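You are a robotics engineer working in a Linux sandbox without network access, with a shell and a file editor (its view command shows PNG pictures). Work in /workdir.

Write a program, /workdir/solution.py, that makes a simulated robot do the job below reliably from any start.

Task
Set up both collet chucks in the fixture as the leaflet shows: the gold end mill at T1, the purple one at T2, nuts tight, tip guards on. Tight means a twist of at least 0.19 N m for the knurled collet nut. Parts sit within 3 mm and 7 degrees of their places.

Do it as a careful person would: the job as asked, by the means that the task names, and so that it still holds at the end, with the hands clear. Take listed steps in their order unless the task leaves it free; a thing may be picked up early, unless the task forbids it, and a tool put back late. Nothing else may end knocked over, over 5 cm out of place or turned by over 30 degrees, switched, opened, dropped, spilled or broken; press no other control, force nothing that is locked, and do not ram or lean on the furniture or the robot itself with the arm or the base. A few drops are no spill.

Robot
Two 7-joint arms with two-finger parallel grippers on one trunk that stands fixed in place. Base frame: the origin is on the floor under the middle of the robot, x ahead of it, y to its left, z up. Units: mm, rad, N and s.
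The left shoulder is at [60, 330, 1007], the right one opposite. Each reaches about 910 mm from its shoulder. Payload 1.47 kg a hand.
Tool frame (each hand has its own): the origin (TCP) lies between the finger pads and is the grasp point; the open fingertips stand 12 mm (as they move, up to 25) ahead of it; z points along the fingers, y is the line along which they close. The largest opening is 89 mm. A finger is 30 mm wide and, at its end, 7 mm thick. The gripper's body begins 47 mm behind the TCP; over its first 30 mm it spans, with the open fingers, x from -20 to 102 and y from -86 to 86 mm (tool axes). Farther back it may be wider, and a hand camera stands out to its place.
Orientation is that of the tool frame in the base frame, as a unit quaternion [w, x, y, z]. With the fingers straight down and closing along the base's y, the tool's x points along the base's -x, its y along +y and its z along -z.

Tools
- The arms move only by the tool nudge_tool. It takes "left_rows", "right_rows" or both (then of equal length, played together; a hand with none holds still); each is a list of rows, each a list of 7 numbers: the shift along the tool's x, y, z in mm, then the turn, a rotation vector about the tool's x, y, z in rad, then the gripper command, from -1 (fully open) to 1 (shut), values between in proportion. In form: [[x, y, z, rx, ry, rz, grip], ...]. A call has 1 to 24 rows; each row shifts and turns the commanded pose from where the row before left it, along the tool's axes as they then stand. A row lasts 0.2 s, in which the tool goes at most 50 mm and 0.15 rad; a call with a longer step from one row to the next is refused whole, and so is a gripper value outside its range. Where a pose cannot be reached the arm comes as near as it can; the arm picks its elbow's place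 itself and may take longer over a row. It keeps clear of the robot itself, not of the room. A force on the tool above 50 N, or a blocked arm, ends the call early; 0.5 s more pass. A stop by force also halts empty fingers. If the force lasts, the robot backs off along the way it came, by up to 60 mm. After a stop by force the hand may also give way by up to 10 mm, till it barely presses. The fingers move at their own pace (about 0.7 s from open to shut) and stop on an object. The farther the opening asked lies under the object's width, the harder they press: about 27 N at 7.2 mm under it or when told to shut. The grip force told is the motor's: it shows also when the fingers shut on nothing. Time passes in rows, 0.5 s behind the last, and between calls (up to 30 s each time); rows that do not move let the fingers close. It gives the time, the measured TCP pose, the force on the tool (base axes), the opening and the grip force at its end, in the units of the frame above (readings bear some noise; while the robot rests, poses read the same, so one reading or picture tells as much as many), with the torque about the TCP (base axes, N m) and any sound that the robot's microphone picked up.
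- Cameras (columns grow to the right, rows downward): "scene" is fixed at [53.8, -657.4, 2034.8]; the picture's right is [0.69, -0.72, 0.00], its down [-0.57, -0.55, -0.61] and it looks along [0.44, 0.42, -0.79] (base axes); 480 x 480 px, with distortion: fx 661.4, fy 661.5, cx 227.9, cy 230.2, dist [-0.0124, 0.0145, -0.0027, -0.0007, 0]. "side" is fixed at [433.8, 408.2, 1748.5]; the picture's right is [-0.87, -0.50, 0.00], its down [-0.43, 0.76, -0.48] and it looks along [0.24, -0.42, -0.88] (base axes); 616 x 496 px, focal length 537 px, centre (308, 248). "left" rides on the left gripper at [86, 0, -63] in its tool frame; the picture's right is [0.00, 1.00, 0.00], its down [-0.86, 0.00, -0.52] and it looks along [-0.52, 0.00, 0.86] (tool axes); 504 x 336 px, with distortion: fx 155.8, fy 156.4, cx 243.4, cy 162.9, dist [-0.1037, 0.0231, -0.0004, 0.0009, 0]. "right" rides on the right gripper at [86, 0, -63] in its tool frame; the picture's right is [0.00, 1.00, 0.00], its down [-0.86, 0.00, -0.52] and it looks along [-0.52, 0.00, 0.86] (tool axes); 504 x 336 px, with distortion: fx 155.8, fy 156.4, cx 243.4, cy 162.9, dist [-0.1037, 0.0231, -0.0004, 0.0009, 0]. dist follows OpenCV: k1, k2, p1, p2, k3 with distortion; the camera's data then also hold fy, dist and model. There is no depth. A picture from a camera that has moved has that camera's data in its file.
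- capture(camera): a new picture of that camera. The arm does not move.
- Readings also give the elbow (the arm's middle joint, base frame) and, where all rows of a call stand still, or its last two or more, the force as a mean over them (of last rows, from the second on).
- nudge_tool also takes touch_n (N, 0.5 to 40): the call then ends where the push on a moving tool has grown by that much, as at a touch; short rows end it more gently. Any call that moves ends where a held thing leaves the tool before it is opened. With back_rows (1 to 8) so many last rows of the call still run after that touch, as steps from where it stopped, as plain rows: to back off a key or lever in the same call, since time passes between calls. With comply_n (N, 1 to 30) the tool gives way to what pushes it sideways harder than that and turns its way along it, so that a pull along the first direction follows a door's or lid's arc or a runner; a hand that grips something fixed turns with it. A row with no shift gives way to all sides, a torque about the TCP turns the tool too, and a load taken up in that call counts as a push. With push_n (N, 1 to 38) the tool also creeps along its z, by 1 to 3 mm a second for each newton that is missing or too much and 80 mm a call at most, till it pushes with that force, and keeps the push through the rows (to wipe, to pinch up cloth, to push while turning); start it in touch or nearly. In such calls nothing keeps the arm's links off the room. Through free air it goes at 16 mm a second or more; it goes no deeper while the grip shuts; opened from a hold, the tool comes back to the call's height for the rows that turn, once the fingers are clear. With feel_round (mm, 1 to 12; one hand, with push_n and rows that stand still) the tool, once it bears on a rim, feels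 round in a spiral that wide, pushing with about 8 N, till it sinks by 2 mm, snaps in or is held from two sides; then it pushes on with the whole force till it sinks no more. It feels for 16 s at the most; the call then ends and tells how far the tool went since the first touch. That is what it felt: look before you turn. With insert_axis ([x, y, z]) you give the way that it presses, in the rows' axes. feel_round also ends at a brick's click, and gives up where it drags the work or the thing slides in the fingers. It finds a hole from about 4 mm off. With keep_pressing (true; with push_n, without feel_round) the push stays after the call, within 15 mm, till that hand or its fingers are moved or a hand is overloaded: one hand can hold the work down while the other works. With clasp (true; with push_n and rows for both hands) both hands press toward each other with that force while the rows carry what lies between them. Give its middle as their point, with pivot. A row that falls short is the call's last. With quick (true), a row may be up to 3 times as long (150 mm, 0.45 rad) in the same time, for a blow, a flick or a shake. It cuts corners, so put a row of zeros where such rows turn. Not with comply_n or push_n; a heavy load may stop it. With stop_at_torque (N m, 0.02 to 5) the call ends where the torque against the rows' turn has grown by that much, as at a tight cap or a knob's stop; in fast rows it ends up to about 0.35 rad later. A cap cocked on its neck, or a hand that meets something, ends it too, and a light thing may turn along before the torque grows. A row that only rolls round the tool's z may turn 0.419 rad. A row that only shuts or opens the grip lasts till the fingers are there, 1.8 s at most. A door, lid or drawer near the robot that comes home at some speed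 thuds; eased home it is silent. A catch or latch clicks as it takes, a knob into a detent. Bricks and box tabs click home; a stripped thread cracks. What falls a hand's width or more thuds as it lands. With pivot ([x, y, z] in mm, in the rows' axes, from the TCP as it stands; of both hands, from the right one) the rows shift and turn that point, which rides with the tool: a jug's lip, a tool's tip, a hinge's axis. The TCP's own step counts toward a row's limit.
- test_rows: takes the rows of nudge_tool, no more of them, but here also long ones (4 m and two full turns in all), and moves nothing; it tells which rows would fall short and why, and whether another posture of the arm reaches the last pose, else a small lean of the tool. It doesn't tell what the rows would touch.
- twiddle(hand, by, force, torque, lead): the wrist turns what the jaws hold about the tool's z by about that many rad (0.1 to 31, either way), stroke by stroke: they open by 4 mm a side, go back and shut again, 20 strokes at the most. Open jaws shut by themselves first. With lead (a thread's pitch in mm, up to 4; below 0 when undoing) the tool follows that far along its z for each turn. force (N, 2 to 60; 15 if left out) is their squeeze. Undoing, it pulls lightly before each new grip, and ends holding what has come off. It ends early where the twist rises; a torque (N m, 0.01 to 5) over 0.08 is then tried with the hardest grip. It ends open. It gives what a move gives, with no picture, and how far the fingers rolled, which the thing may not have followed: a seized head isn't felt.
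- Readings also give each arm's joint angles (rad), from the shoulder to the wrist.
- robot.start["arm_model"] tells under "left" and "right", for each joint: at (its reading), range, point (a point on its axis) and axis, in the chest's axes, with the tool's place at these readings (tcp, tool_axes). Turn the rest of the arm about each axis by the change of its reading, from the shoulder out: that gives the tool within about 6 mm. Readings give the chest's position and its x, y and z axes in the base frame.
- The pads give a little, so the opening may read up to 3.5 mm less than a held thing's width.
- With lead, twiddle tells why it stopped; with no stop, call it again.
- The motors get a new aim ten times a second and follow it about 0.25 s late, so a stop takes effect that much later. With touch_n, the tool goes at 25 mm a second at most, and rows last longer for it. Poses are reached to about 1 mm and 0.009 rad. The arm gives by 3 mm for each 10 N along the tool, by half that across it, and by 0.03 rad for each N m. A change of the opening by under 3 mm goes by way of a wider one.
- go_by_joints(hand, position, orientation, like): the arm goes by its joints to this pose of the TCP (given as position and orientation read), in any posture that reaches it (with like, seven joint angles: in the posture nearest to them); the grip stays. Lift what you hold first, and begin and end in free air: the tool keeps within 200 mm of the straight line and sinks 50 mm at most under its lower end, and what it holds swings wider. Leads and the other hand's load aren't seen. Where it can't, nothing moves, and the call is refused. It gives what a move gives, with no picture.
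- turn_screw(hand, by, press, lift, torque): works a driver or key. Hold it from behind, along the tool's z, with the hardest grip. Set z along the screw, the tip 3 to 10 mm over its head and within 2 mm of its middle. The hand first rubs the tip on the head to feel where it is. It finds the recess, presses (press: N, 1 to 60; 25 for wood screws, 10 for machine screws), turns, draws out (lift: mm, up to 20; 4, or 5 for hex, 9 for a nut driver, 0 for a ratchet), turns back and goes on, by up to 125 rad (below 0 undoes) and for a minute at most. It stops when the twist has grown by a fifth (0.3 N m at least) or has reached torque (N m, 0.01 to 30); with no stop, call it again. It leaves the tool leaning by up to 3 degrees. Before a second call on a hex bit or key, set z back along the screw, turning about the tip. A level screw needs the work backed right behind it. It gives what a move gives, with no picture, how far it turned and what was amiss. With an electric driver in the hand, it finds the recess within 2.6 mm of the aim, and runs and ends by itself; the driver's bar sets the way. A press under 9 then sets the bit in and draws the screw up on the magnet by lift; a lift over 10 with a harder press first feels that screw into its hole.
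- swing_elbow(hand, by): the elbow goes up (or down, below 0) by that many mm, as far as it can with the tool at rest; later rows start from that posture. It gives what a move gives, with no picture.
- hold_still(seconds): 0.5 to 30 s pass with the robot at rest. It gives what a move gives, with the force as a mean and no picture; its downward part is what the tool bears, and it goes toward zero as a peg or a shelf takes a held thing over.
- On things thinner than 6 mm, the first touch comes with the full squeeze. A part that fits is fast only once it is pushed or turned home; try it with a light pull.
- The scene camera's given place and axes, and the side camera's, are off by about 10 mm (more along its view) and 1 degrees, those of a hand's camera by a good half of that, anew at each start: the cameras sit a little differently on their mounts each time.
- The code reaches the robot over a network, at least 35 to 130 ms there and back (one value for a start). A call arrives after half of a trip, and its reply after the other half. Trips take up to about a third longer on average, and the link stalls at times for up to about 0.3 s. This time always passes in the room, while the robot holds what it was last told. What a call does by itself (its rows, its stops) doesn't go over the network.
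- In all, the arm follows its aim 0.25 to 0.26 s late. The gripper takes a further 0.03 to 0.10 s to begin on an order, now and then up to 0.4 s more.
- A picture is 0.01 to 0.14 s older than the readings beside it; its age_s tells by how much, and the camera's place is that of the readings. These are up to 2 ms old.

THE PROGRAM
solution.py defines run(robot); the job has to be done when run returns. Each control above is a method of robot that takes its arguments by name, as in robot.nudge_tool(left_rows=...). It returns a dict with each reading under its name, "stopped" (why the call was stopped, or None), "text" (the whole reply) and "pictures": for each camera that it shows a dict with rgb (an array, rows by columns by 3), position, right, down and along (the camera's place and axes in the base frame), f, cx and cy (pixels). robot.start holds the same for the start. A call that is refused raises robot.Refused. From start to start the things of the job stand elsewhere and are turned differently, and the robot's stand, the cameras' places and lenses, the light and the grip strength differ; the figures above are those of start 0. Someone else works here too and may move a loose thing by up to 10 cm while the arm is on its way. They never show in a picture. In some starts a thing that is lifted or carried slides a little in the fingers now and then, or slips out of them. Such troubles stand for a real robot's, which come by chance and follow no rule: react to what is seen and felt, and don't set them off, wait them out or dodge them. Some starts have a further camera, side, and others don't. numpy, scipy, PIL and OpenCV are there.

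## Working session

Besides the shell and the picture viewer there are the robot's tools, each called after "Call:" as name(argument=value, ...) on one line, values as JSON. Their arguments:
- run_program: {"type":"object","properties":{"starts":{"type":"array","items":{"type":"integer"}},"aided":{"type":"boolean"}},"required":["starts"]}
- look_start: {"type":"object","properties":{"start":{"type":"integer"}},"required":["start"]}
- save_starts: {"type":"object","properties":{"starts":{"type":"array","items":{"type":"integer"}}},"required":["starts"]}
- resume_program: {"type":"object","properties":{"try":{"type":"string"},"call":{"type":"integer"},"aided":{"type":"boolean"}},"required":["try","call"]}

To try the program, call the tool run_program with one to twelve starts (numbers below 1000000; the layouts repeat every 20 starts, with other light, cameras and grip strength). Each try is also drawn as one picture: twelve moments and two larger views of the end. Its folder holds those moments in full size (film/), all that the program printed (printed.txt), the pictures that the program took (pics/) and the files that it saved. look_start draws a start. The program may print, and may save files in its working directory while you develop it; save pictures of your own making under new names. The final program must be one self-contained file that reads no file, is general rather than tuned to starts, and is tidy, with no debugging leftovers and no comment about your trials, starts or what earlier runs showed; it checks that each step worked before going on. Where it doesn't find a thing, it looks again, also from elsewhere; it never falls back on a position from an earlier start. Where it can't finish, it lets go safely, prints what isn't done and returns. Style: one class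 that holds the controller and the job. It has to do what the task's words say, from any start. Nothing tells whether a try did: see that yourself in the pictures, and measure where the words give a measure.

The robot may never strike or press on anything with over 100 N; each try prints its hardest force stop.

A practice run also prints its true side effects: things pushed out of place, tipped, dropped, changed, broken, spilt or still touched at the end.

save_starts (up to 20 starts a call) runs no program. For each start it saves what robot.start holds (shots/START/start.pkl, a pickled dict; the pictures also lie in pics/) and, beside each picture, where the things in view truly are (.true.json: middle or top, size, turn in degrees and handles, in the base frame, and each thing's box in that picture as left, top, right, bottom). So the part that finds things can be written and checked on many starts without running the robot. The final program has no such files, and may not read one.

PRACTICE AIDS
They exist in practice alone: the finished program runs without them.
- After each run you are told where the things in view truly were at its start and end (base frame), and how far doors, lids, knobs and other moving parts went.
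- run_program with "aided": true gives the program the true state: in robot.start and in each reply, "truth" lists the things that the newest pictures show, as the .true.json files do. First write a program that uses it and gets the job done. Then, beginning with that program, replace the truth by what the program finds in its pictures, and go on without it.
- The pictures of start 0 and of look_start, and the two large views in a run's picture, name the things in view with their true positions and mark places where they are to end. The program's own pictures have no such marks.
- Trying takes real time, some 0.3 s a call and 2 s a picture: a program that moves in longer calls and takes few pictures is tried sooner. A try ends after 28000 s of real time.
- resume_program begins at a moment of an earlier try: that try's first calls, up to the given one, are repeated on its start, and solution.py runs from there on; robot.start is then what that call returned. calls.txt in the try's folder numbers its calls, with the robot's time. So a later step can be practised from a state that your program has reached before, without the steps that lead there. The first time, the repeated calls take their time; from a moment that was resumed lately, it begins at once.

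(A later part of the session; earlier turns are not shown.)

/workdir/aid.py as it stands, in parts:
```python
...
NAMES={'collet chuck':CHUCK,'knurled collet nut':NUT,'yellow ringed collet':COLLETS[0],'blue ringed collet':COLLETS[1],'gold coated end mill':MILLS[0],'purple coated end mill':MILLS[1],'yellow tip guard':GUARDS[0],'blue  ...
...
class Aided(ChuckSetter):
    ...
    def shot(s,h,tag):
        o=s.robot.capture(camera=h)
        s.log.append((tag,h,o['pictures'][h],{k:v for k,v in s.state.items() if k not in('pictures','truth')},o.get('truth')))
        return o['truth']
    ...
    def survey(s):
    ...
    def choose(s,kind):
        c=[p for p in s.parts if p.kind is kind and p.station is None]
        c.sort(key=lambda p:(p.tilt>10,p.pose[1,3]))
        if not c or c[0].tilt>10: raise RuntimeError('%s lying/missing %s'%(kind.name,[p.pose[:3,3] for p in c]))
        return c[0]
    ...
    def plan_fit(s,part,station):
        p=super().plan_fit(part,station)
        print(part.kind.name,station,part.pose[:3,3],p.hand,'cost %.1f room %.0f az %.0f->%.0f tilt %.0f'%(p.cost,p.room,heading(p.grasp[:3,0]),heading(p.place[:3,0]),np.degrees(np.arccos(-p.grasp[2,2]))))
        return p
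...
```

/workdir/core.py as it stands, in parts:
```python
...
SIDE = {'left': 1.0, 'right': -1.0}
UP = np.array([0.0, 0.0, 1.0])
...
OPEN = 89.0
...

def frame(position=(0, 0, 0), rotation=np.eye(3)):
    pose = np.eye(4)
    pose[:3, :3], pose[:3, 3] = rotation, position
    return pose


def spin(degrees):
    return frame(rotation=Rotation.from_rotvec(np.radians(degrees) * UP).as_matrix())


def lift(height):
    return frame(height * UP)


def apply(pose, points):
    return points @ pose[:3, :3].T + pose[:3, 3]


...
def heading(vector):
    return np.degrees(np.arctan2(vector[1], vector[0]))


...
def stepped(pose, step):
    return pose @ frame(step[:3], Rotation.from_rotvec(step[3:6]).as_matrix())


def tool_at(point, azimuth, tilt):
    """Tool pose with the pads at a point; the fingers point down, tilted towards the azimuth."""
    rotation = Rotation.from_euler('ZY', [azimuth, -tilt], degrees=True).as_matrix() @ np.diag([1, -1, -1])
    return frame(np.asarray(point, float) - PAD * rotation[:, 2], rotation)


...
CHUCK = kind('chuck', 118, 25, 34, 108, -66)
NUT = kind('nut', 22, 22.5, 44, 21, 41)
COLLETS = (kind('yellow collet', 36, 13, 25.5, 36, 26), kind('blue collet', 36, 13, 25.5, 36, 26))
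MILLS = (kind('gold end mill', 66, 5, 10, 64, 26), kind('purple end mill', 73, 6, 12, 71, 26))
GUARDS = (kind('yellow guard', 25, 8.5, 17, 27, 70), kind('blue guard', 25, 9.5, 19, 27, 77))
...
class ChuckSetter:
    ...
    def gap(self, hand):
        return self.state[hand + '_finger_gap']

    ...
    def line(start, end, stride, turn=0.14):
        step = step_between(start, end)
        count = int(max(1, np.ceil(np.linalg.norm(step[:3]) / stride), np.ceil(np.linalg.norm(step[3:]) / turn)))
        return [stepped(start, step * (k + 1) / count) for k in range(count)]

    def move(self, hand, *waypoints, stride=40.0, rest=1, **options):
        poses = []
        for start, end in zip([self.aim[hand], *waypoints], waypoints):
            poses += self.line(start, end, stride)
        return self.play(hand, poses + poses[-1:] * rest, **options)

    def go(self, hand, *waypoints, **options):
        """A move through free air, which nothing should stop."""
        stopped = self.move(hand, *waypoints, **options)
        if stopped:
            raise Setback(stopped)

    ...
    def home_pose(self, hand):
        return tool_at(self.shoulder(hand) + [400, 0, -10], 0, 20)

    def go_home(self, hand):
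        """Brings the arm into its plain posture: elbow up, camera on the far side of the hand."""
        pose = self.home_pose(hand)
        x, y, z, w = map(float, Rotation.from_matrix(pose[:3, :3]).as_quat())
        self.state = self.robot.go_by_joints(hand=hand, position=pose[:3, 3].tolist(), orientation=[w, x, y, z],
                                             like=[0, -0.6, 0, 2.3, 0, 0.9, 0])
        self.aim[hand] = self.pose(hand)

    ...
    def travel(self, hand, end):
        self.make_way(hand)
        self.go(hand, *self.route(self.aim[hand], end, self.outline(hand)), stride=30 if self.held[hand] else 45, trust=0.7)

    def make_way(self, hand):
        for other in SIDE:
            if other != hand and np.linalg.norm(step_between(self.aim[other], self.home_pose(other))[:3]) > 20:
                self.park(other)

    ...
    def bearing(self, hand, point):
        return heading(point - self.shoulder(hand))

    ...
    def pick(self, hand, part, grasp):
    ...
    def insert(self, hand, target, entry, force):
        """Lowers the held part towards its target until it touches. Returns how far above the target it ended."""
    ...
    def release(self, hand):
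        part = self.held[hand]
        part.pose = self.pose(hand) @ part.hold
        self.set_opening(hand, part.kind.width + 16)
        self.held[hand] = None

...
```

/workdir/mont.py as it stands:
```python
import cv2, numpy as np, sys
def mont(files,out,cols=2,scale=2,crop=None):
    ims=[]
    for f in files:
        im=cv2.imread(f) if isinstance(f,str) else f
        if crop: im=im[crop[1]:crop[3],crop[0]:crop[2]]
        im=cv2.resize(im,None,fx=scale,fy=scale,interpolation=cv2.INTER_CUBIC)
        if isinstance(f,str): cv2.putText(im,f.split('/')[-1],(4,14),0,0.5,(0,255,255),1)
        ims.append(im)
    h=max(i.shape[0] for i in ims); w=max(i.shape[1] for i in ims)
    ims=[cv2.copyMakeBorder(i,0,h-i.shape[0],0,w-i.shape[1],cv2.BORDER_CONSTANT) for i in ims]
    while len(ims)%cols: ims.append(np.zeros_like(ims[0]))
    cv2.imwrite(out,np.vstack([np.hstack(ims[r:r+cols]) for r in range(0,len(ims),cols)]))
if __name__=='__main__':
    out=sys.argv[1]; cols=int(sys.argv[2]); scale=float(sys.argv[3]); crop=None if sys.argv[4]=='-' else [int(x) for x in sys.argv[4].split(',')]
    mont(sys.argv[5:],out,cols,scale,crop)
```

View /workdir/v/a.png

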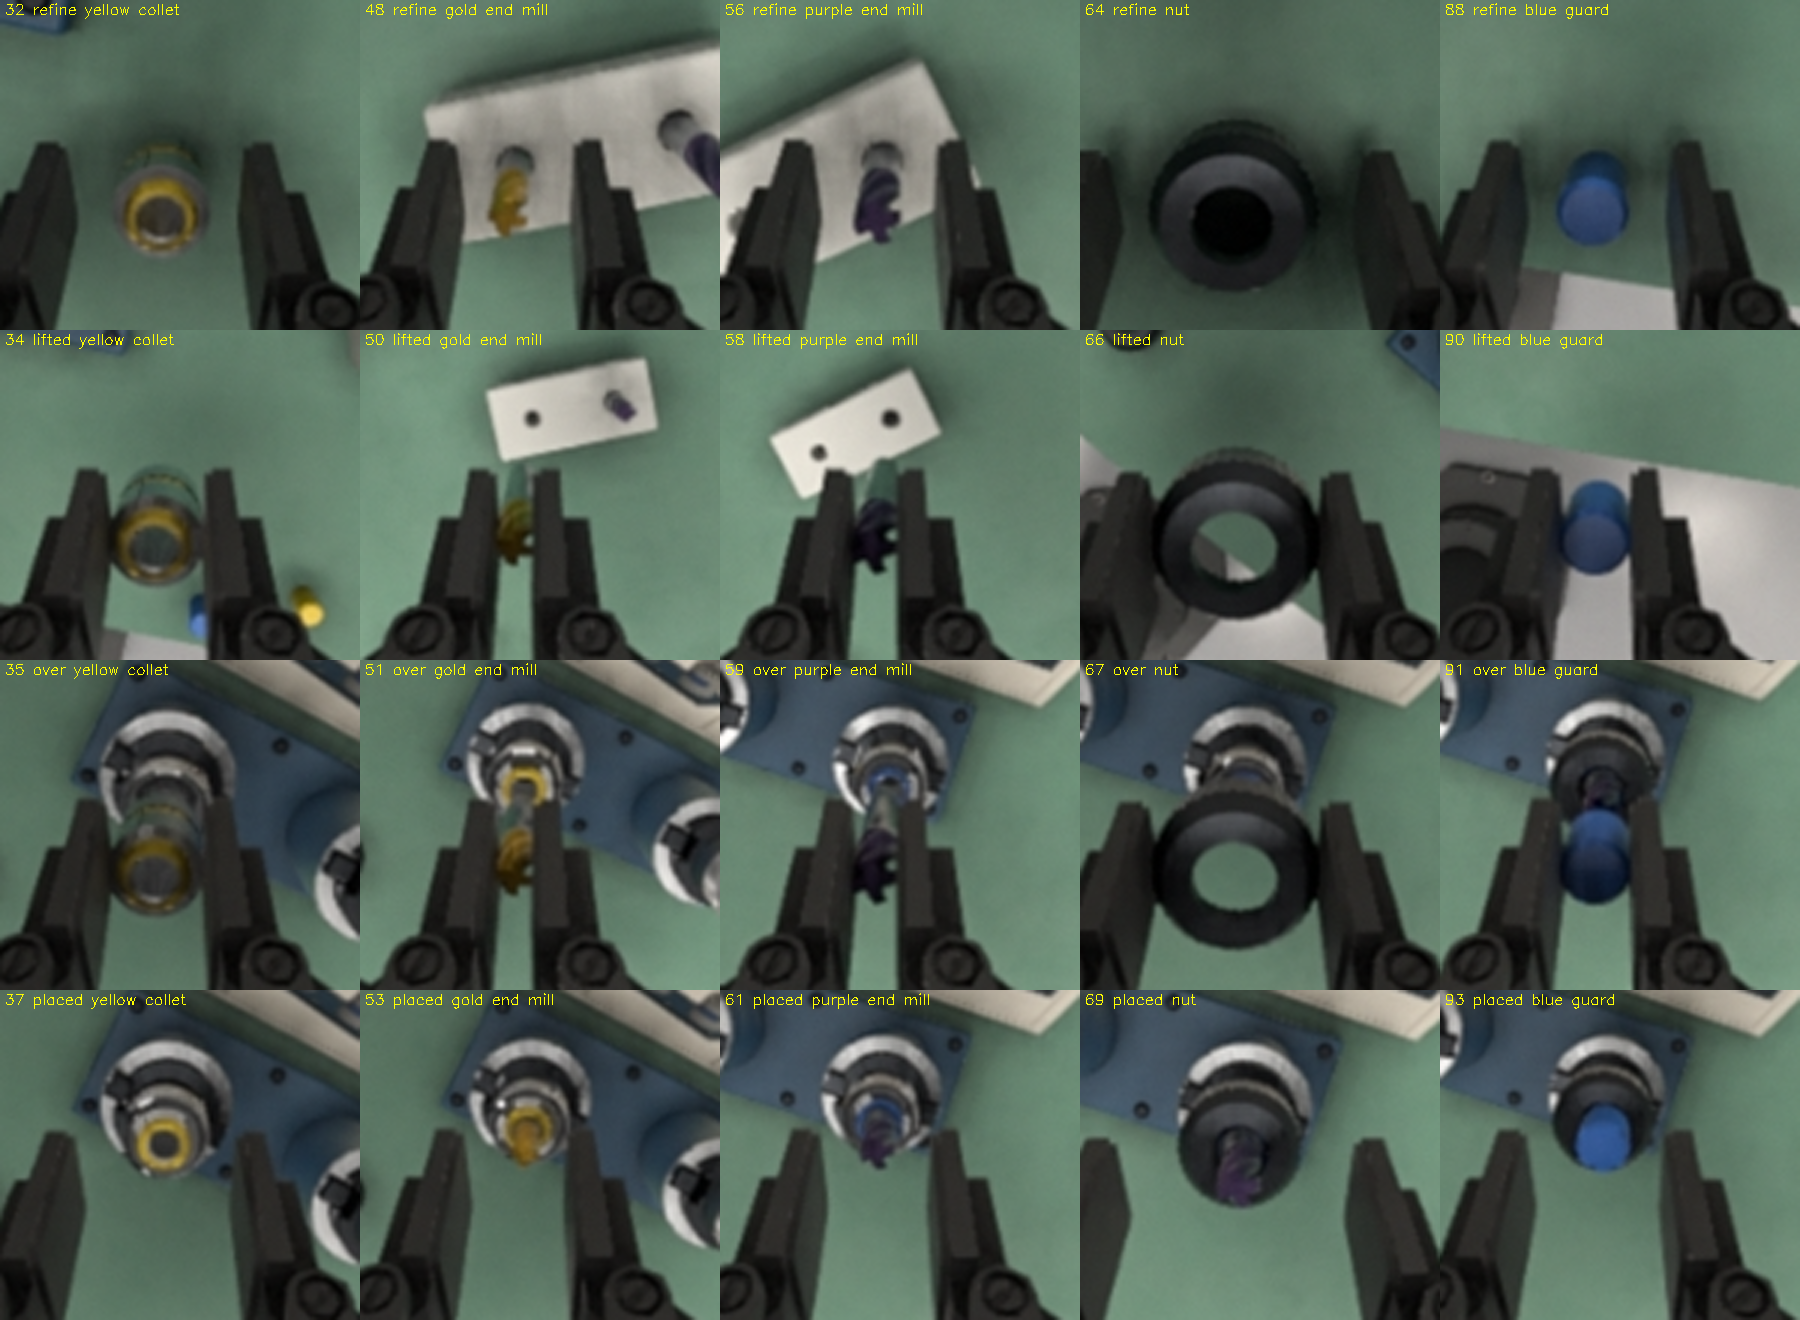

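```bash
cd /workdir; python3 - <<'E'
import pickle,cv2,numpy as np,glob
from mont import mont
ims=[]
for s in (2,5,8,11,13):
    L=pickle.load(open(f'runs/013_start{s}/log.pkl','rb'))
    ims+=[L[k][2]['rgb'][:280,:,::-1] for k in (1,8,4 if s%2 else 13)]
mont(ims,'v/a.png',3,1.15)
for d in sorted(glob.glob('runs/013_*')):
    L=pickle.load(open(d+'/log.pkl','rb')); o=[]
    for k in (0,1,4,7,8,11):
        im=L[k][2]['rgb'].reshape(-1,3).astype(float); g=(im[:,1]>1.12*im[:,0])&(im[:,1]>1.03*im[:,2]); o.append(np.median(im[g],0).astype(int).tolist())
    print(d[9:],*o)
E
```

```text
start0 [123, 154, 134] [112, 140, 121] [111, 140, 120] [103, 141, 128] [94, 129, 117] [98, 134, 121]
start10 [94, 124, 106] [101, 133, 113] [88, 117, 100] [87, 115, 96] [84, 112, 93] [85, 113, 94]
start11 [111, 151, 140] [105, 143, 131] [99, 136, 124] [110, 149, 134] [103, 140, 126] [100, 137, 122]
start12 [73, 101, 87] [73, 101, 87] [78, 107, 92] [86, 115, 100] [78, 105, 90] [91, 122, 105]
start13 [98, 131, 112] [98, 132, 112] [87, 118, 100] [98, 135, 113] [102, 139, 117] [100, 138, 116]
start2 [108, 137, 118] [107, 136, 117] [115, 146, 126] [122, 162, 143] [126, 167, 147] [119, 159, 139]
start4 [110, 143, 120] [117, 152, 127] [109, 141, 118] [115, 153, 132] [118, 157, 136] [124, 166, 144]
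start5 [98, 136, 128] [84, 117, 110] [89, 124, 117] [91, 127, 122] [91, 127, 121] [89, 125, 119]
start6 [110, 148, 128] [112, 152, 131] [110, 148, 128] [111, 152, 131] [94, 131, 112] [109, 150, 129]
start7 [95, 135, 127] [100, 141, 133] [90, 128, 119] [90, 129, 120] [86, 123, 115] [87, 124, 116]
start8 [110, 156, 147] [110, 157, 147] [112, 160, 149] [108, 147, 134] [102, 140, 127] [116, 158, 144]
start9 [98, 131, 119] [92, 123, 111] [94, 126, 114] [120, 170, 161] [123, 174, 165] [110, 157, 148]
```

View /workdir/v/a.png

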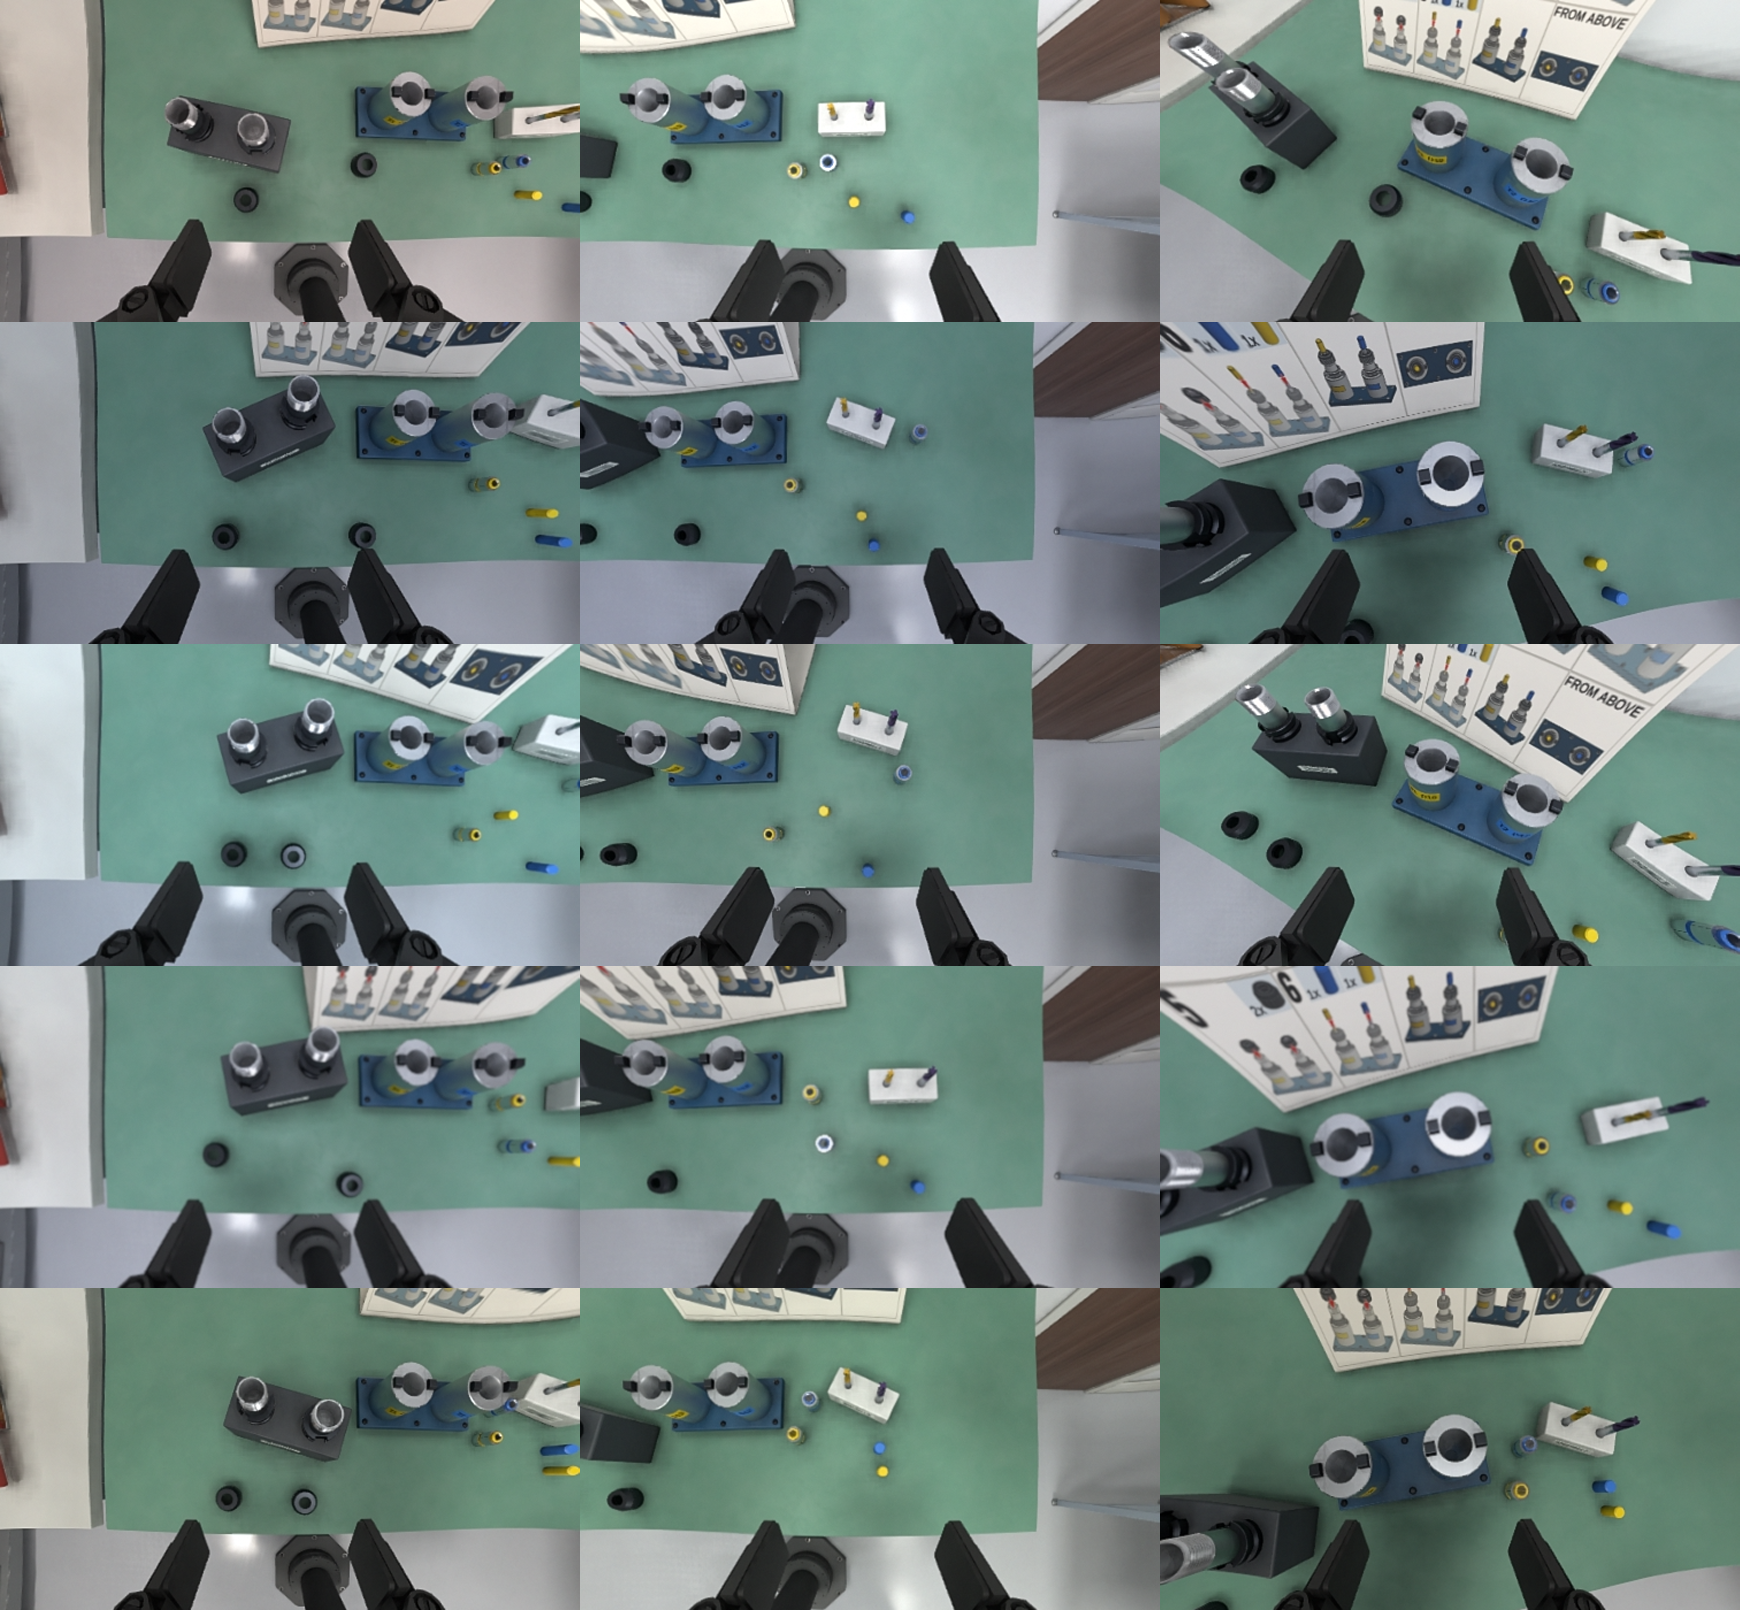

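```bash
cd /workdir; cat > vis.py <<'E'
from core import *
from scipy.ndimage import map_coordinates
from scipy.optimize import least_squares
TABLE_GREEN = np.array([100.0, 135.0, 115.0])
SOCKET_SPACING = 120.0


def soft(value, edge, width):
    return np.clip((value - edge) / width + 0.5, 0, 1)


def ring(radius, height, angles=np.arange(20) * np.pi / 10):
    return np.c_[radius * np.cos(angles), radius * np.sin(angles), np.full(len(angles), height, float)]


def box(x, y, z):
    return np.array([(a, b, c) for a in x for b in y for c in z], float)


class Vis(ChuckSetter):
    def make_view(self, hand, picture):
        u, _, vt = np.linalg.svd(np.array([picture['right'], picture['down'], picture['along']], float).T)
        rgb = picture['rgb'].astype(np.float32)
        green = (rgb[..., 1] > 1.12 * rgb[..., 0]) & (rgb[..., 1] > 1.02 * rgb[..., 2]) & (rgb[..., 1] > 40)
        if green.sum() > 3000:
            self.balance[hand] = (TABLE_GREEN / np.median(rgb[green], axis=0)).astype(np.float32)
        view = SimpleNamespace(
            hand=hand, tool=self.pose(hand), gap=self.gap(hand), camera=frame(picture['position'], u @ vt),
            matrix=np.array([[picture['f'], 0, picture['cx']], [0, picture.get('fy', picture['f']), picture['cy']], [0, 0, 1]]),
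            dist=np.array(picture.get('dist', np.zeros(5)), float),
            rgb=cv2.GaussianBlur(rgb * self.balance[hand], (0, 0), 0.5))
        self.read(view)
        return view

    def project(self, view, points, mount=None):
        camera = stepped(view.camera, self.mount[view.hand] if mount is None else mount)
        local = (points - camera[:3, 3]) @ camera[:3, :3]
        x, y = local[:, :2].T / np.maximum(local[:, 2], 1.0)
        k1, k2, p1, p2, k3 = view.dist
        r2 = np.minimum(x * x + y * y, 4.0)
        radial = 1 + r2 * (k1 + r2 * (k2 + r2 * k3))
        bent = np.c_[x * radial + 2 * p1 * x * y + p2 * (r2 + 2 * x * x), y * radial + p1 * (r2 + 2 * y * y) + 2 * p2 * x * y]
        return np.clip(bent * view.matrix.diagonal()[:2] + view.matrix[:2, 2], -2000, 2000)

    def rays(self, view, pixels):
        camera = stepped(view.camera, self.mount[view.hand])
        flat = cv2.undistortPointsIter(np.array(pixels, float).reshape(-1, 1, 2), view.matrix, view.dist, None, None,
                                       (cv2.TERM_CRITERIA_COUNT, 30, 0)).reshape(-1, 2)
        return camera[:3, 3], np.c_[flat, np.ones(len(flat))] @ camera[:3, :3].T

    def on_level(self, view, pixels, height):
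        origin, directions = self.rays(view, pixels)
        return origin + directions * ((height - origin[2]) / np.minimum(directions[:, 2:], -1e-3))

    def read(self, view):
        """Marks where the hand hides the picture, and how much each pixel looks like each colour."""
        hidden = np.zeros(view.rgb.shape[:2], np.uint8)
        tip, inner = np.interp(view.gap, [0, 45, 70, OPEN], [25, 23, 18, 12]), view.gap / 2
        knuckle = np.interp(view.gap, [0, 50, OPEN], [55, 75, 86]), np.interp(view.gap, [0, 50, OPEN], [-43, -55, -73])
        solids = [box((-22, 24), (-54, 54), (-46, -52))]
        for side in (-1, 1):
            solids += [points * (1, side, 1) for points in (
                box((-15, 15), (inner, inner + 7), (tip, tip - 16)),
                box((-15, 15), (inner, inner + 13), (tip - 15, tip - 45)),
                np.vstack([box((-14, 14), (inner, inner + 20), (tip - 42, tip - 65)),
                           box((-12, 12), (knuckle[0], inner), (knuckle[1], -75))]))]
        for points in solids:
            hull = cv2.convexHull(self.project(view, apply(view.tool, points)).round().astype(np.int32))
            cv2.fillConvexPoly(hidden, hull, 1)
        view.open = 1.0 - cv2.dilate(hidden, np.ones((3, 3), np.uint8)).astype(np.float32)

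    def edges(self, view, points, tangents, window):
        """The strongest edge across each model point: its pixel, the normal there, and whether it is usable."""
        pixels = self.project(view, points)
        along = self.project(view, points + 0.1 * tangents) - pixels
        normals = np.c_[along[:, 1], -along[:, 0]] / (np.linalg.norm(along, axis=1)[:, None] + 1e-9)
        offsets = np.arange(-window - 0.5, window + 0.51, 0.25)
        samples = (pixels[:, None] + normals[:, None] * offsets[:, None]).astype(np.float32)
        profile = cv2.remap(view.rgb, samples, None, cv2.INTER_CUBIC)
        contrast, offsets = np.linalg.norm(profile[:, 4:] - profile[:, :-4], axis=2), offsets[2:-2]
        best = np.argmax(contrast * np.exp(-(offsets / window) ** 2 / 3), axis=1)
        near = np.abs(offsets - offsets[best][:, None]) < 0.8
        weights = near * np.maximum(contrast - 0.7 * contrast[np.arange(len(best)), best][:, None], 0) + 1e-9
        found = pixels + normals * ((weights @ offsets) / weights.sum(1))[:, None]
        usable = cv2.remap(view.open, pixels[None].astype(np.float32), None, cv2.INTER_LINEAR)[0] > 0.9
        return found, normals, usable & (contrast.max(1) > 8)

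    @staticmethod
    def rims(fixture):
        """Points on the inner and outer rims of both sockets, clear of the keys, with their tangents."""
        angles = np.radians(np.r_[np.arange(32, 149, 4), np.arange(212, 329, 4)])
        pose = frame(fixture[:3]) @ spin(fixture[3])
        points = [ring(radius, 0, angles) + (side * SOCKET_SPACING / 2, 0, 0) for side in (1, -1) for radius in (32.2, 17.6)]
        return apply(pose, np.vstack(points)), np.tile(ring(1, 0, angles + np.pi / 2), (4, 1)) @ pose[:3, :3].T

    def calibrate(self, hand, views, fixture):
        """Fits the fixture's place and the camera's true seat on the hand to the socket rims in several views."""
        for window in (9, 7, 5, 4, 3, 2, 1.5):
            found = [self.edges(view, *self.rims(fixture), window) for view in views]

            def misses(values):
                points = self.rims(values[:4])[0]
                rims = [((self.project(view, points[ok], values[4:]) - pixels[ok]) * normals[ok]).sum(1)
                        for view, (pixels, normals, ok) in zip(views, found)]
                return np.concatenate([*rims, values[4:7] / 20, values[7:] / 0.04])

            result = least_squares(misses, np.r_[fixture, self.mount[hand]], loss='cauchy', f_scale=max(0.25, window / 6),
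                                   x_scale='jac', max_nfev=12)
            fixture, self.mount[hand] = result.x[:4], result.x[4:]
        return fixture, np.median(np.abs(result.fun))
E
cat > off.py <<'E'
import pickle,glob,os,sys,time
from vis import *
from aid import NAMES
from mont import mont
np.set_printoptions(precision=2,suppress=True,linewidth=200)
def load(run,cls=None):
    L=pickle.load(open(f'/workdir/runs/{run}/log.pkl','rb'))
    j=object.__new__(cls or Vis); j.mount={h:np.zeros(6) for h in SIDE}; j.balance={h:np.ones(3,np.float32) for h in SIDE}; j.table=740.; j.parts=[]; j.held={h:None for h in SIDE}
    f=f'/workdir/runs/{run}/mount.pkl'
    if os.path.exists(f): j.mount,j.fix=pickle.load(open(f,'rb'))
    return j,L
def view(j,l):
    j.state=l[3]; v=j.make_view(l[1],l[2]); v.tag=l[0]; v.truth=l[4]; return v
RUNS=[os.path.basename(d) for d in sorted(glob.glob('/workdir/runs/013_*'))]+['012_start1']
E
cat > t6.py <<'E'
from off import *
for run in RUNS:
    j,L=load(run); j.mount={h:np.zeros(6) for h in SIDE}; fx={}
    for h,r in (('left',range(1,7)),('right',range(8,14))):
        t=time.time(); V=[view(j,L[k]) for k in r]
        fx[h],m=j.calibrate(h,V,np.array([720,-52,820,91.]))
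        print(run,h,fx[h],'mad %.2f'%m,j.mount[h][:3],j.mount[h][3:]*1000,'%.1fs'%(time.time()-t))
    pickle.dump((j.mount,fx),open(f'runs/{run}/mount.pkl','wb'))
E
OMP_NUM_THREADS=1 python3 t6.py
```

```text
013_start0 left [723.27 -53.79 824.2   90.02] mad 0.12 [-1.39  4.7  -1.55] [-7.63 -6.41 -1.98] 0.7s
013_start0 right [722.79 -55.09 823.58  89.95] mad 0.11 [ 5.55 -1.06  2.26] [-7.81  7.77 -0.34] 0.4s
013_start10 left [722.68 -54.1  823.32  90.07] mad 0.15 [-0.08  5.63 -5.27] [0.84 1.06 1.9 ] 0.4s
013_start10 right [723.52 -55.24 824.11  89.95] mad 0.22 [ 6.77 -1.22 -7.82] [ 2.93 -7.09  0.97] 0.4s
013_start11 left [723.05 -54.44 822.01  90.14] mad 0.27 [-1.23 -3.55  7.07] [-9.59 -2.62 -1.78] 0.4s
013_start11 right [727.61 -57.66 768.56  86.01] mad 0.35 [-2.22 -4.74 69.66] [-22.03  -4.63  72.8 ] 0.6s
013_start12 left [722.69 -55.15 824.95  89.95] mad 0.27 [-5.09 -3.85 -9.64] [-1.63  4.11  0.39] 0.4s
013_start12 right [723.69 -55.2  823.62  90.06] mad 0.13 [ 3.35 -3.07 -0.14] [ -6.91   0.97 -14.62] 0.4s
013_start13 left [723.25 -54.01 824.01  90.03] mad 0.14 [ 0.66 -2.19  2.35] [-5.35  6.3   2.92] 0.4s
013_start13 right [722.79 -55.46 824.7   89.99] mad 0.15 [-1.11  0.86  8.17] [10.23  4.03 -3.32] 0.4s
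013_start2 left [722.43 -54.86 823.49  90.  ] mad 0.13 [0.15 4.   1.61] [-10.6    4.36  -0.87] 0.3s
013_start2 right [723.39 -54.98 824.37  90.08] mad 0.15 [ 2.74 -4.43  7.96] [ 4.   -4.87 -6.72] 0.4s
013_start4 left [722.43 -55.37 822.88  89.98] mad 0.18 [-4.1   4.44  9.16] [7.4  3.66 3.89] 0.4s
013_start4 right [723.21 -54.49 823.49  89.98] mad 0.17 [ 0.93  1.04 -6.37] [-7.37 -6.65  1.44] 0.4s
013_start5 left [726.09 -51.74 769.28  94.11] mad 0.29 [ 1.63 -2.24 64.25] [-20.31  16.84 -64.57] 0.7s
013_start5 right [723.11 -54.29 823.35  89.93] mad 0.14 [ 2.36 -1.61 -5.6 ] [-7.61 -5.43 10.51] 0.3s
013_start6 left [723.93 -55.55 824.78  90.06] mad 0.18 [ 2.09  2.28 -0.35] [-4.3   0.97 -7.62] 0.4s
013_start6 right [722.38 -55.19 824.58  90.03] mad 0.14 [4.44 1.16 4.79] [ -1.85 -14.65  -5.05] 0.3s
013_start7 left [723.63 -54.65 824.55  89.93] mad 0.21 [ 1.97  1.2  -1.38] [-2.45 -0.33  3.29] 0.3s
013_start7 right [722.62 -54.81 824.8   90.02] mad 0.13 [ 3.77  4.48 -5.22] [2.66 3.15 2.96] 0.3s
013_start8 left [722.75 -55.   822.83  90.04] mad 0.19 [2.51 5.46 4.92] [-4.73 13.83 -6.93] 0.4s
013_start8 right [723.08 -53.92 824.32  90.02] mad 0.14 [10.17  3.49  5.5 ] [-4.15 -0.46  1.69] 0.4s
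013_start9 left [723.3  -54.1  823.73  89.96] mad 0.29 [ 1.71 -5.24 -7.04] [0.67 7.94 8.89] 0.3s
013_start9 right [721.98 -55.27 824.91  90.11] mad 0.21 [ 0.11  4.82 -2.99] [ 1.11  6.38 -5.94] 0.3s
012_start1 left [721.99 -55.17 824.02  89.93] mad 0.13 [ 3.85 -5.35 -5.56] [-3.09  7.58 -5.23] 0.3s
012_start1 right [723.28 -54.72 825.08  89.9 ] mad 0.27 [-1.72  4.18  6.15] [-0.19 -6.51 -6.86] 0.4s
```

```bash
cd /workdir; python3 - <<'E'
s=open('vis.py').read()
a=s.index("        for window in (9, 7"); 
s=s[:a]+'''        for window in (9, 7, 5, 4, 3, 2, 2, 1.5, 1.5):
            found = [self.edges(view, *self.rims(fixture), window) for view in views]

            def misses(values):
                points = self.rims(values[:4])[0]
                pixels = np.concatenate([((self.project(view, points[ok], values[4:]) - edge[ok]) * normals[ok]).sum(1)
                                         for view, (edge, normals, ok) in zip(views, found)])
                scale = max(0.3, window / 5)
                damped = np.sign(pixels) * np.sqrt(np.log1p((pixels / scale) ** 2))
                return np.r_[damped, values[4:7] / 1.5, values[7:] / 0.003]

            result = least_squares(misses, np.r_[fixture, self.mount[hand]], x_scale='jac', max_nfev=12)
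            fixture, self.mount[hand] = result.x[:4], result.x[4:]
        return fixture, np.mean(np.abs(result.fun) < 1)
'''
open('vis.py','w').write(s)
E
OMP_NUM_THREADS=1 python3 t6.py | cut -c1-62 | paste - -
cat > t7.py <<'E'
from off import *
import matplotlib; 
E
python3 -c "import matplotlib" ; cat > t7.py <<'E'
from off import *
S={}
def add(n,v,j,X):
    uv=j.project(v,X).astype(np.float32)[None]; ok=cv2.remap(v.open,uv,None,cv2.INTER_LINEAR)[0]>0.9
    c=cv2.remap(v.rgb,uv,None,cv2.INTER_LINEAR)[0][ok]; S.setdefault(n,[]).append(c)
for run in RUNS:
    j,L=load(run)
    for i,l in enumerate(L):
        if not l[0].startswith(('overview','refine','calib')): continue
        v=view(j,l); cam=v.camera[:3,3]
        add('plate',v,j,np.array([[700,-55,755],[745,-55,755.]]))
        for t in l[4]:
            if t['tilt']>3: continue
            c=np.array([*t['centre'][:2],t['foot_top_z'][1]]); d=cam-c
            if np.hypot(*d[:2])>0.7*d[2] or np.hypot(c[0]-723,abs(c[1]+55)-60)<10: continue
            n=t['name']; a=np.radians(heading(d)); side=np.array([np.cos(a),np.sin(a),0]); near='N' if d[2]<190 else 'F'
            if 'guard' in n: add(n[:6]+' guard top',v,j,c+ring(4,0)); add(n[:6]+' guard side',v,j,(c+side*8.5-12*UP)[None]); add('table near',v,j,c+ring(22,-25))
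            elif 'ringed' in n: add(n[:6]+' collar'+near,v,j,c+ring(7.5,0)); add('collet hole'+near,v,j,c+ring(2,0)); add('collet shoulder'+near,v,j,c+ring(11.5,-4))
            elif 'coated' in n: add(n[:6]+' flute'+near,v,j,c+ring(1.5,-6))
            elif 'nut' in n: add('nut top',v,j,c+ring(15,0)); add('nut side',v,j,c+ring(20.5,-4))
            elif n=='chuck stand': add(n,v,j,c+ring(10,0))
            elif n=='end mill stand': add(n,v,j,c+ring(10,0))
            elif n=='collet chuck': add('chuck rim',v,j,c+ring(15,0))
for n,c in sorted(S.items()):
    c=np.vstack(c); r,g,b=c.T; s=c.sum(1)+30
    f=np.c_[(2*g-r-b)/s,(r-b)/s,c.sum(1)/350]
    print('%-20s %5d'%(n,len(c)),'green',np.percentile(f[:,0],[3,15,50,85,97]),'warm',np.percentile(f[:,1],[3,15,50,85,97]),'lum',np.percentile(f[:,2],[3,15,50,85,97]))
E
OMP_NUM_THREADS=1 python3 t7.py
```

```text
013_start0 left [723.27 -53.8  824.15  90.02] mad 0.91 [-1.41 	013_start0 right [722.77 -55.08 823.62  89.95] mad 0.91 [ 5.54
013_start10 left [722.71 -54.08 823.09  90.09] mad 0.84 [-0.13	013_start10 right [723.51 -55.26 823.67  89.93] mad 0.78 [ 6.7
013_start11 left [722.96 -54.53 822.44  90.11] mad 0.68 [-1.08	013_start11 right [716.48 -54.08 823.25  82.5 ] mad 0.57 [-3.2
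013_start12 left [722.58 -55.2  824.5   89.96] mad 0.72 [-4.96	013_start12 right [723.67 -55.21 823.53  90.05] mad 0.85 [ 3.3
013_start13 left [723.23 -54.   824.04  90.03] mad 0.85 [ 0.69	013_start13 right [722.83 -55.49 824.7   89.99] mad 0.84 [-1.0
013_start2 left [722.42 -54.87 823.51  90.  ] mad 0.91 [0.18 4	013_start2 right [723.38 -54.99 824.44  90.08] mad 0.86 [ 2.71
013_start4 left [722.49 -55.35 822.98  89.98] mad 0.83 [-4.12 	013_start4 right [723.18 -54.49 823.28  89.98] mad 0.84 [ 0.89
013_start5 left [722.63 -55.01 824.    90.04] mad 0.87 [ 3.39 	013_start5 right [723.08 -54.28 823.26  89.94] mad 0.87 [ 2.32
013_start6 left [723.93 -55.55 824.79  90.05] mad 0.86 [ 2.07 	013_start6 right [722.37 -55.19 824.63  90.04] mad 0.87 [4.38 
013_start7 left [723.63 -54.66 824.48  89.94] mad 0.82 [ 1.96 	013_start7 right [722.65 -54.81 824.62  90.01] mad 0.89 [ 3.8 
013_start8 left [722.76 -55.   823.03  90.02] mad 0.82 [2.55 5	013_start8 right [723.07 -53.91 824.43  90.02] mad 0.87 [10.13
013_start9 left [723.2  -54.01 823.24  90.  ] mad 0.68 [ 1.86 	013_start9 right [722.06 -55.3  824.66  90.09] mad 0.79 [ 0.22
012_start1 left [721.96 -55.17 823.94  89.93] mad 0.92 [ 3.89 	012_start1 right [723.28 -54.72 825.25  89.92] mad 0.72 [-1.77
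blue r collarF         429 green [-0.05 -0.04 -0.01  0.    0.01] warm [-0.2  -0.17 -0.11 -0.06 -0.04] lum [0.69 0.8  0.95 1.17 1.42]
blue r collarN         560 green [-0.06 -0.05 -0.03 -0.01  0.01] warm [-0.28 -0.21 -0.14 -0.06 -0.03] lum [0.44 0.61 0.8  1.   1.2 ]
blue t guard side       35 green [-0.03 -0.02 -0.01  0.01  0.02] warm [-0.33 -0.32 -0.28 -0.25 -0.2 ] lum [0.33 0.4  0.49 0.71 0.85]
blue t guard top       679 green [-0.08 -0.07 -0.05 -0.04 -0.01] warm [-0.31 -0.29 -0.26 -0.22 -0.19] lum [0.65 0.91 1.1  1.22 1.28]
chuck rim             2280 green [-0.    0.    0.01  0.02  0.05] warm [-0.02 -0.01 -0.    0.    0.02] lum [0.55 0.7  0.95 1.31 1.82]
chuck stand           1417 green [-0.    0.    0.01  0.01  0.02] warm [-0.03 -0.02 -0.01 -0.01 -0.01] lum [0.3  0.38 0.57 0.65 0.77]
collet holeF          1745 green [-0.01  0.01  0.07  0.15  0.21] warm [-0.13 -0.04  0.08  0.2   0.3 ] lum [0.28 0.35 0.48 0.62 0.76]
collet holeN          1420 green [-0.    0.01  0.08  0.14  0.29] warm [-0.1  -0.06 -0.01  0.08  0.43] lum [0.3  0.38 0.51 0.63 0.82]
collet shoulderF      1752 green [0.01 0.03 0.07 0.11 0.13] warm [-0.08 -0.05  0.05  0.1   0.13] lum [0.7  0.84 1.04 1.35 1.72]
collet shoulderN      1420 green [-0.01  0.01  0.03  0.07  0.11] warm [-0.09 -0.03 -0.    0.06  0.16] lum [0.56 0.65 0.83 1.24 1.85]
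end mill stand         652 green [-0.1   0.01  0.02  0.02  0.02] warm [-0.07  0.01  0.01  0.02  0.03] lum [0.76 1.43 1.69 1.77 1.83]
gold c fluteF          220 green [0.1  0.11 0.13 0.15 0.18] warm [0.19 0.22 0.26 0.29 0.32] lum [0.66 0.83 0.96 1.08 1.15]
gold c fluteN          220 green [0.12 0.14 0.16 0.18 0.2 ] warm [0.28 0.3  0.32 0.34 0.35] lum [0.56 0.62 0.72 1.06 1.19]
nut side              1848 green [0.03 0.05 0.09 0.12 0.14] warm [-0.08 -0.06 -0.04 -0.03 -0.03] lum [0.14 0.19 0.32 0.58 0.76]
nut top               1849 green [-0.01 -0.    0.01  0.02  0.04] warm [-0.04 -0.03 -0.03 -0.02 -0.02] lum [0.26 0.35 0.47 0.76 1.01]
plate                  537 green [-0.    0.    0.01  0.07  0.12] warm [-0.21 -0.18 -0.13 -0.01  0.  ] lum [0.31 0.6  0.7  0.86 1.34]
purple fluteF          180 green [-0.17 -0.16 -0.14 -0.12 -0.1 ] warm [-0.08 -0.08 -0.07 -0.06 -0.05] lum [0.41 0.48 0.59 0.68 0.75]
purple fluteN          400 green [-0.2  -0.19 -0.17 -0.15 -0.11] warm [-0.1  -0.08 -0.07 -0.06 -0.06] lum [0.34 0.39 0.54 0.79 1.2 ]
table near            1718 green [0.11 0.13 0.14 0.14 0.16] warm [-0.06 -0.04 -0.04 -0.03  0.07] lum [0.6  0.77 0.94 1.02 1.09]
yellow collarF        1308 green [0.08 0.1  0.12 0.16 0.18] warm [0.11 0.13 0.18 0.24 0.27] lum [0.92 1.09 1.23 1.37 1.51]
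yellow collarN         860 green [0.07 0.1  0.14 0.18 0.23] warm [0.11 0.17 0.22 0.27 0.32] lum [0.57 0.74 1.   1.3  1.4 ]
yellow guard side       54 green [0.17 0.2  0.25 0.27 0.28] warm [0.15 0.18 0.28 0.34 0.35] lum [0.39 0.45 0.52 0.82 0.98]
yellow guard top      1030 green [0.16 0.18 0.21 0.25 0.27] warm [0.22 0.26 0.3  0.34 0.37] lum [0.81 1.15 1.4  1.51 1.6 ]Traceback (most recent call last):
  File "<string>", line 1, in <module>
    import matplotlib
ModuleNotFoundError: No module named 'matplotlib'
```

```bash
cd /workdir; cat > solution.py <<'E'
import sys; sys.path.insert(0,'/workdir')
from aid import *
def run(robot):
    out=sys.stdout; sys.stdout=open('dev.txt','w',buffering=1)
    j=Aided(robot)
    try: job(j)
    except Exception: traceback.print_exc(file=sys.stdout)
    pickle.dump(j.log,open('log.pkl','wb')); sys.stdout=out
def job(j):
    for h in SIDE: j.go_home(h)
    j.survey()
    for kind in (CHUCK,NUT,*COLLETS,*MILLS,*GUARDS):
        part=j.choose(kind); h='left' if part.pose[1,3]>0 else 'right'; o='left' if h=='right' else 'right'; sg=SIDE[h]
        j.make_way(h)
        grasp=tool_at(part.pose[:3,3]+kind.grip*UP,j.plan_fit(part,0 if h=='left' else 1).grasp[:3,0]@[0,0,0]+j.bearing(h,part.pose[:3,3]),24)
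        j.pick(h,part,grasp)
        j.travel(h,tool_at([560,sg*40,960],-sg*75,24))
        j.go(o,tool_at([560,-sg*200,900],sg*90,70))
        for dz,t in ((0,95),(-40,95),(-70,112))[:3 if kind is CHUCK or kind in MILLS else 3]:
            j.move(o,tool_at([560,-sg*(45 if kind is not CHUCK else 55),880+dz*(1 if kind is CHUCK else 0.5)],sg*90,t))
            print(kind.name,j.state['stopped'],j.pose(o)[:3,3])
            j.shot(o,'side '+kind.name); j.log[-1][3]['part']=j.pose(h)@part.hold
        j.move(o,tool_at([560,-sg*200,900],sg*90,70)); j.move(o,j.home_pose(o)); j.go_home(o)
        j.travel(h,lift(80)@grasp); j.move(h,lift(1)@grasp,stride=5,touch_n=12); j.release(h); j.go(h,lift(80)@j.aim[h])
E
```

```text
(no output)
```

Call:
run_program(starts=[10], aided=true)

```text
start 10: the program ran to its end; ended at 276 s after 194 calls; force stops 1, the hardest at 50 N; side effects: cc guard on the floor; picture: runs/015_start10/film.png
truly, at the start (base frame, mm): collet chuck middle [674.0, 300.0, 807.0], turned 0.0 degrees; yellow ringed collet middle [640.0, -202.0, 758.0], turned 75.0 degrees; gold coated end mill middle [734.0, -326.0, 779.0], turned 112.0 degrees; yellow tip guard middle [538.0, -319.0, 752.0], turned 98.0 degrees; collet chuck middle [716.0, 220.0, 807.0], turned 42.0 degrees; blue ringed collet middle [639.0, -405.0, 758.0], turned 61.0 degrees; purple coated end mill middle [755.0, -378.0, 782.0], turned 152.0 degrees; blue tip guard middle [517.0, -251.0, 752.0], turned 100.0 degrees; knurled collet nut middle [577.0, 98.0, 751.0], turned 122.0 degrees; knurled collet nut middle [577.0, 203.0, 751.0], turned 67.0 degrees; chuck stand middle [695.0, 260.0, 777.0], turned -62.0 degrees
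truly, at the end (base frame, mm): collet chuck middle [674.0, 300.0, 807.0], turned 0.0 degrees; yellow ringed collet middle [642.0, -203.0, 758.0], turned 75.0 degrees; gold coated end mill middle [733.0, -326.0, 779.0], turned 112.0 degrees; yellow tip guard middle [603.0, -369.0, 8.0], turned -175.0 degrees; collet chuck middle [716.0, 219.0, 807.0], turned 40.0 degrees; blue ringed collet middle [639.0, -404.0, 758.0], turned 62.0 degrees; purple coated end mill middle [754.0, -379.0, 782.0], turned 146.0 degrees; blue tip guard middle [517.0, -251.0, 752.0], turned 100.0 degrees; knurled collet nut middle [574.0, 101.0, 751.0], turned 121.0 degrees; knurled collet nut middle [577.0, 203.0, 751.0], turned 67.0 degrees; end mill stand middle [744.0, -352.0, 755.0], turned -68.0 degrees; chuck stand middle [695.0, 260.0, 777.0], turned -62.0 degrees; collet chuck leaflet middle [883.0, -2.0, 873.0], turned -91.0 degrees
```

```bash
cd /workdir; grep -v "hold closed" runs/015_start10/dev.txt | tail -22 | cut -c1-200; cat > t8.py <<'E'
from off import *
j,L=load('015_start10'); j.mount,j.fix=pickle.load(open('runs/013_start10/mount.pkl','rb')); ims=[]
for l in L:
    if l[0].startswith('side'):
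        v=view(j,l); P=l[3]['part']; d=v.camera[:3,3]-P[:3,3]; e=np.cross(UP,d); e/=np.linalg.norm(e)
        H=118 if 'chuck' in l[0] else 75; k=3 if H==118 else 5
        a=np.arange(-90,90)/k; z=np.arange(380,-20,-1)/k; A,Z=np.meshgrid(a,z)
        uv=j.project(v,P[:3,3]+A.reshape(-1,1)*e+Z.reshape(-1,1)*UP).reshape(*A.shape,2).astype(np.float32)
        im=cv2.remap(l[2]['rgb'],uv,None,cv2.INTER_CUBIC)[...,::-1].copy()
        for zz in range(0,H+5,10): cv2.line(im,(0,380-zz*k),(14,380-zz*k),(0,0,255),1); cv2.putText(im,str(zz),(16,384-zz*k),0,0.35,(0,0,255))
        for aa in range(-30,31,5): cv2.line(im,(90+aa*k,390),(90+aa*k,400),(0,0,255),1)
        ims.append(im)
mont([ims[i] for i in range(len(ims)) if i%3!=1 or i<3],'v/a.png',7,1.4)
E
python3 t8.py
```

```text
blue collet None [562.1  52.  879.6]
blue collet None [561.2  54.7 859.5]
blue collet stopped in row 4 (left hand): the arm was blocked; the commanded pose is now the measured one [562.3  56.6 849.9]
gold end mill 1 [ 734. -326.  746.] right cost 0.1 room 21 az 10->18 tilt 24
gold end mill None [557.3  52.3 878.2]
gold end mill None [558.7  55.  860.2]
gold end mill stopped in row 4 (left hand): the arm was blocked; the commanded pose is now the measured one [564.1  56.3 854.9]
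purple end mill 1 [ 755.  -378.   745.5] right cost 0.1 room 20 az 6->18 tilt 24
  CHANGED gold end mill [ 735.1 -325.7  745.9] -> [ 733. -326.  746.] 112.0 0 240.3
purple end mill None [560.7  51.2 881.8]
purple end mill None [559.6  53.1 860.4]
purple end mill stopped in row 4 (left hand): the force on the tool passed its limit at 50 N (the readings are from after the stop); the commanded pose is now the measured one [560.6  54.6 848.7]
Traceback (most recent call last):
  File "solution.py", line 6, in run
    try: job(j)
         ~~~^^^
  File "solution.py", line 13, in job
    part=j.choose(kind); h='left' if part.pose[1,3]>0 else 'right'; o='left' if h=='right' else 'right'; sg=SIDE[h]
  File "/workdir/aid.py", line 51, in choose
    if not c or c[0].tilt>10: raise RuntimeError('%s lying/missing %s'%(kind.name,[p.pose[:3,3] for p in c]))
                              ^^^^^^^^^^^^^^^^^^^^^^^^^^^^^^^^^^^^^^^^^^^^^^^^^^^^^^^^^^^^^^^^^^^^^^^^^^^^^^^
RuntimeError: yellow guard lying/missing [array([ 615.5, -367.9,    8. ])]
```

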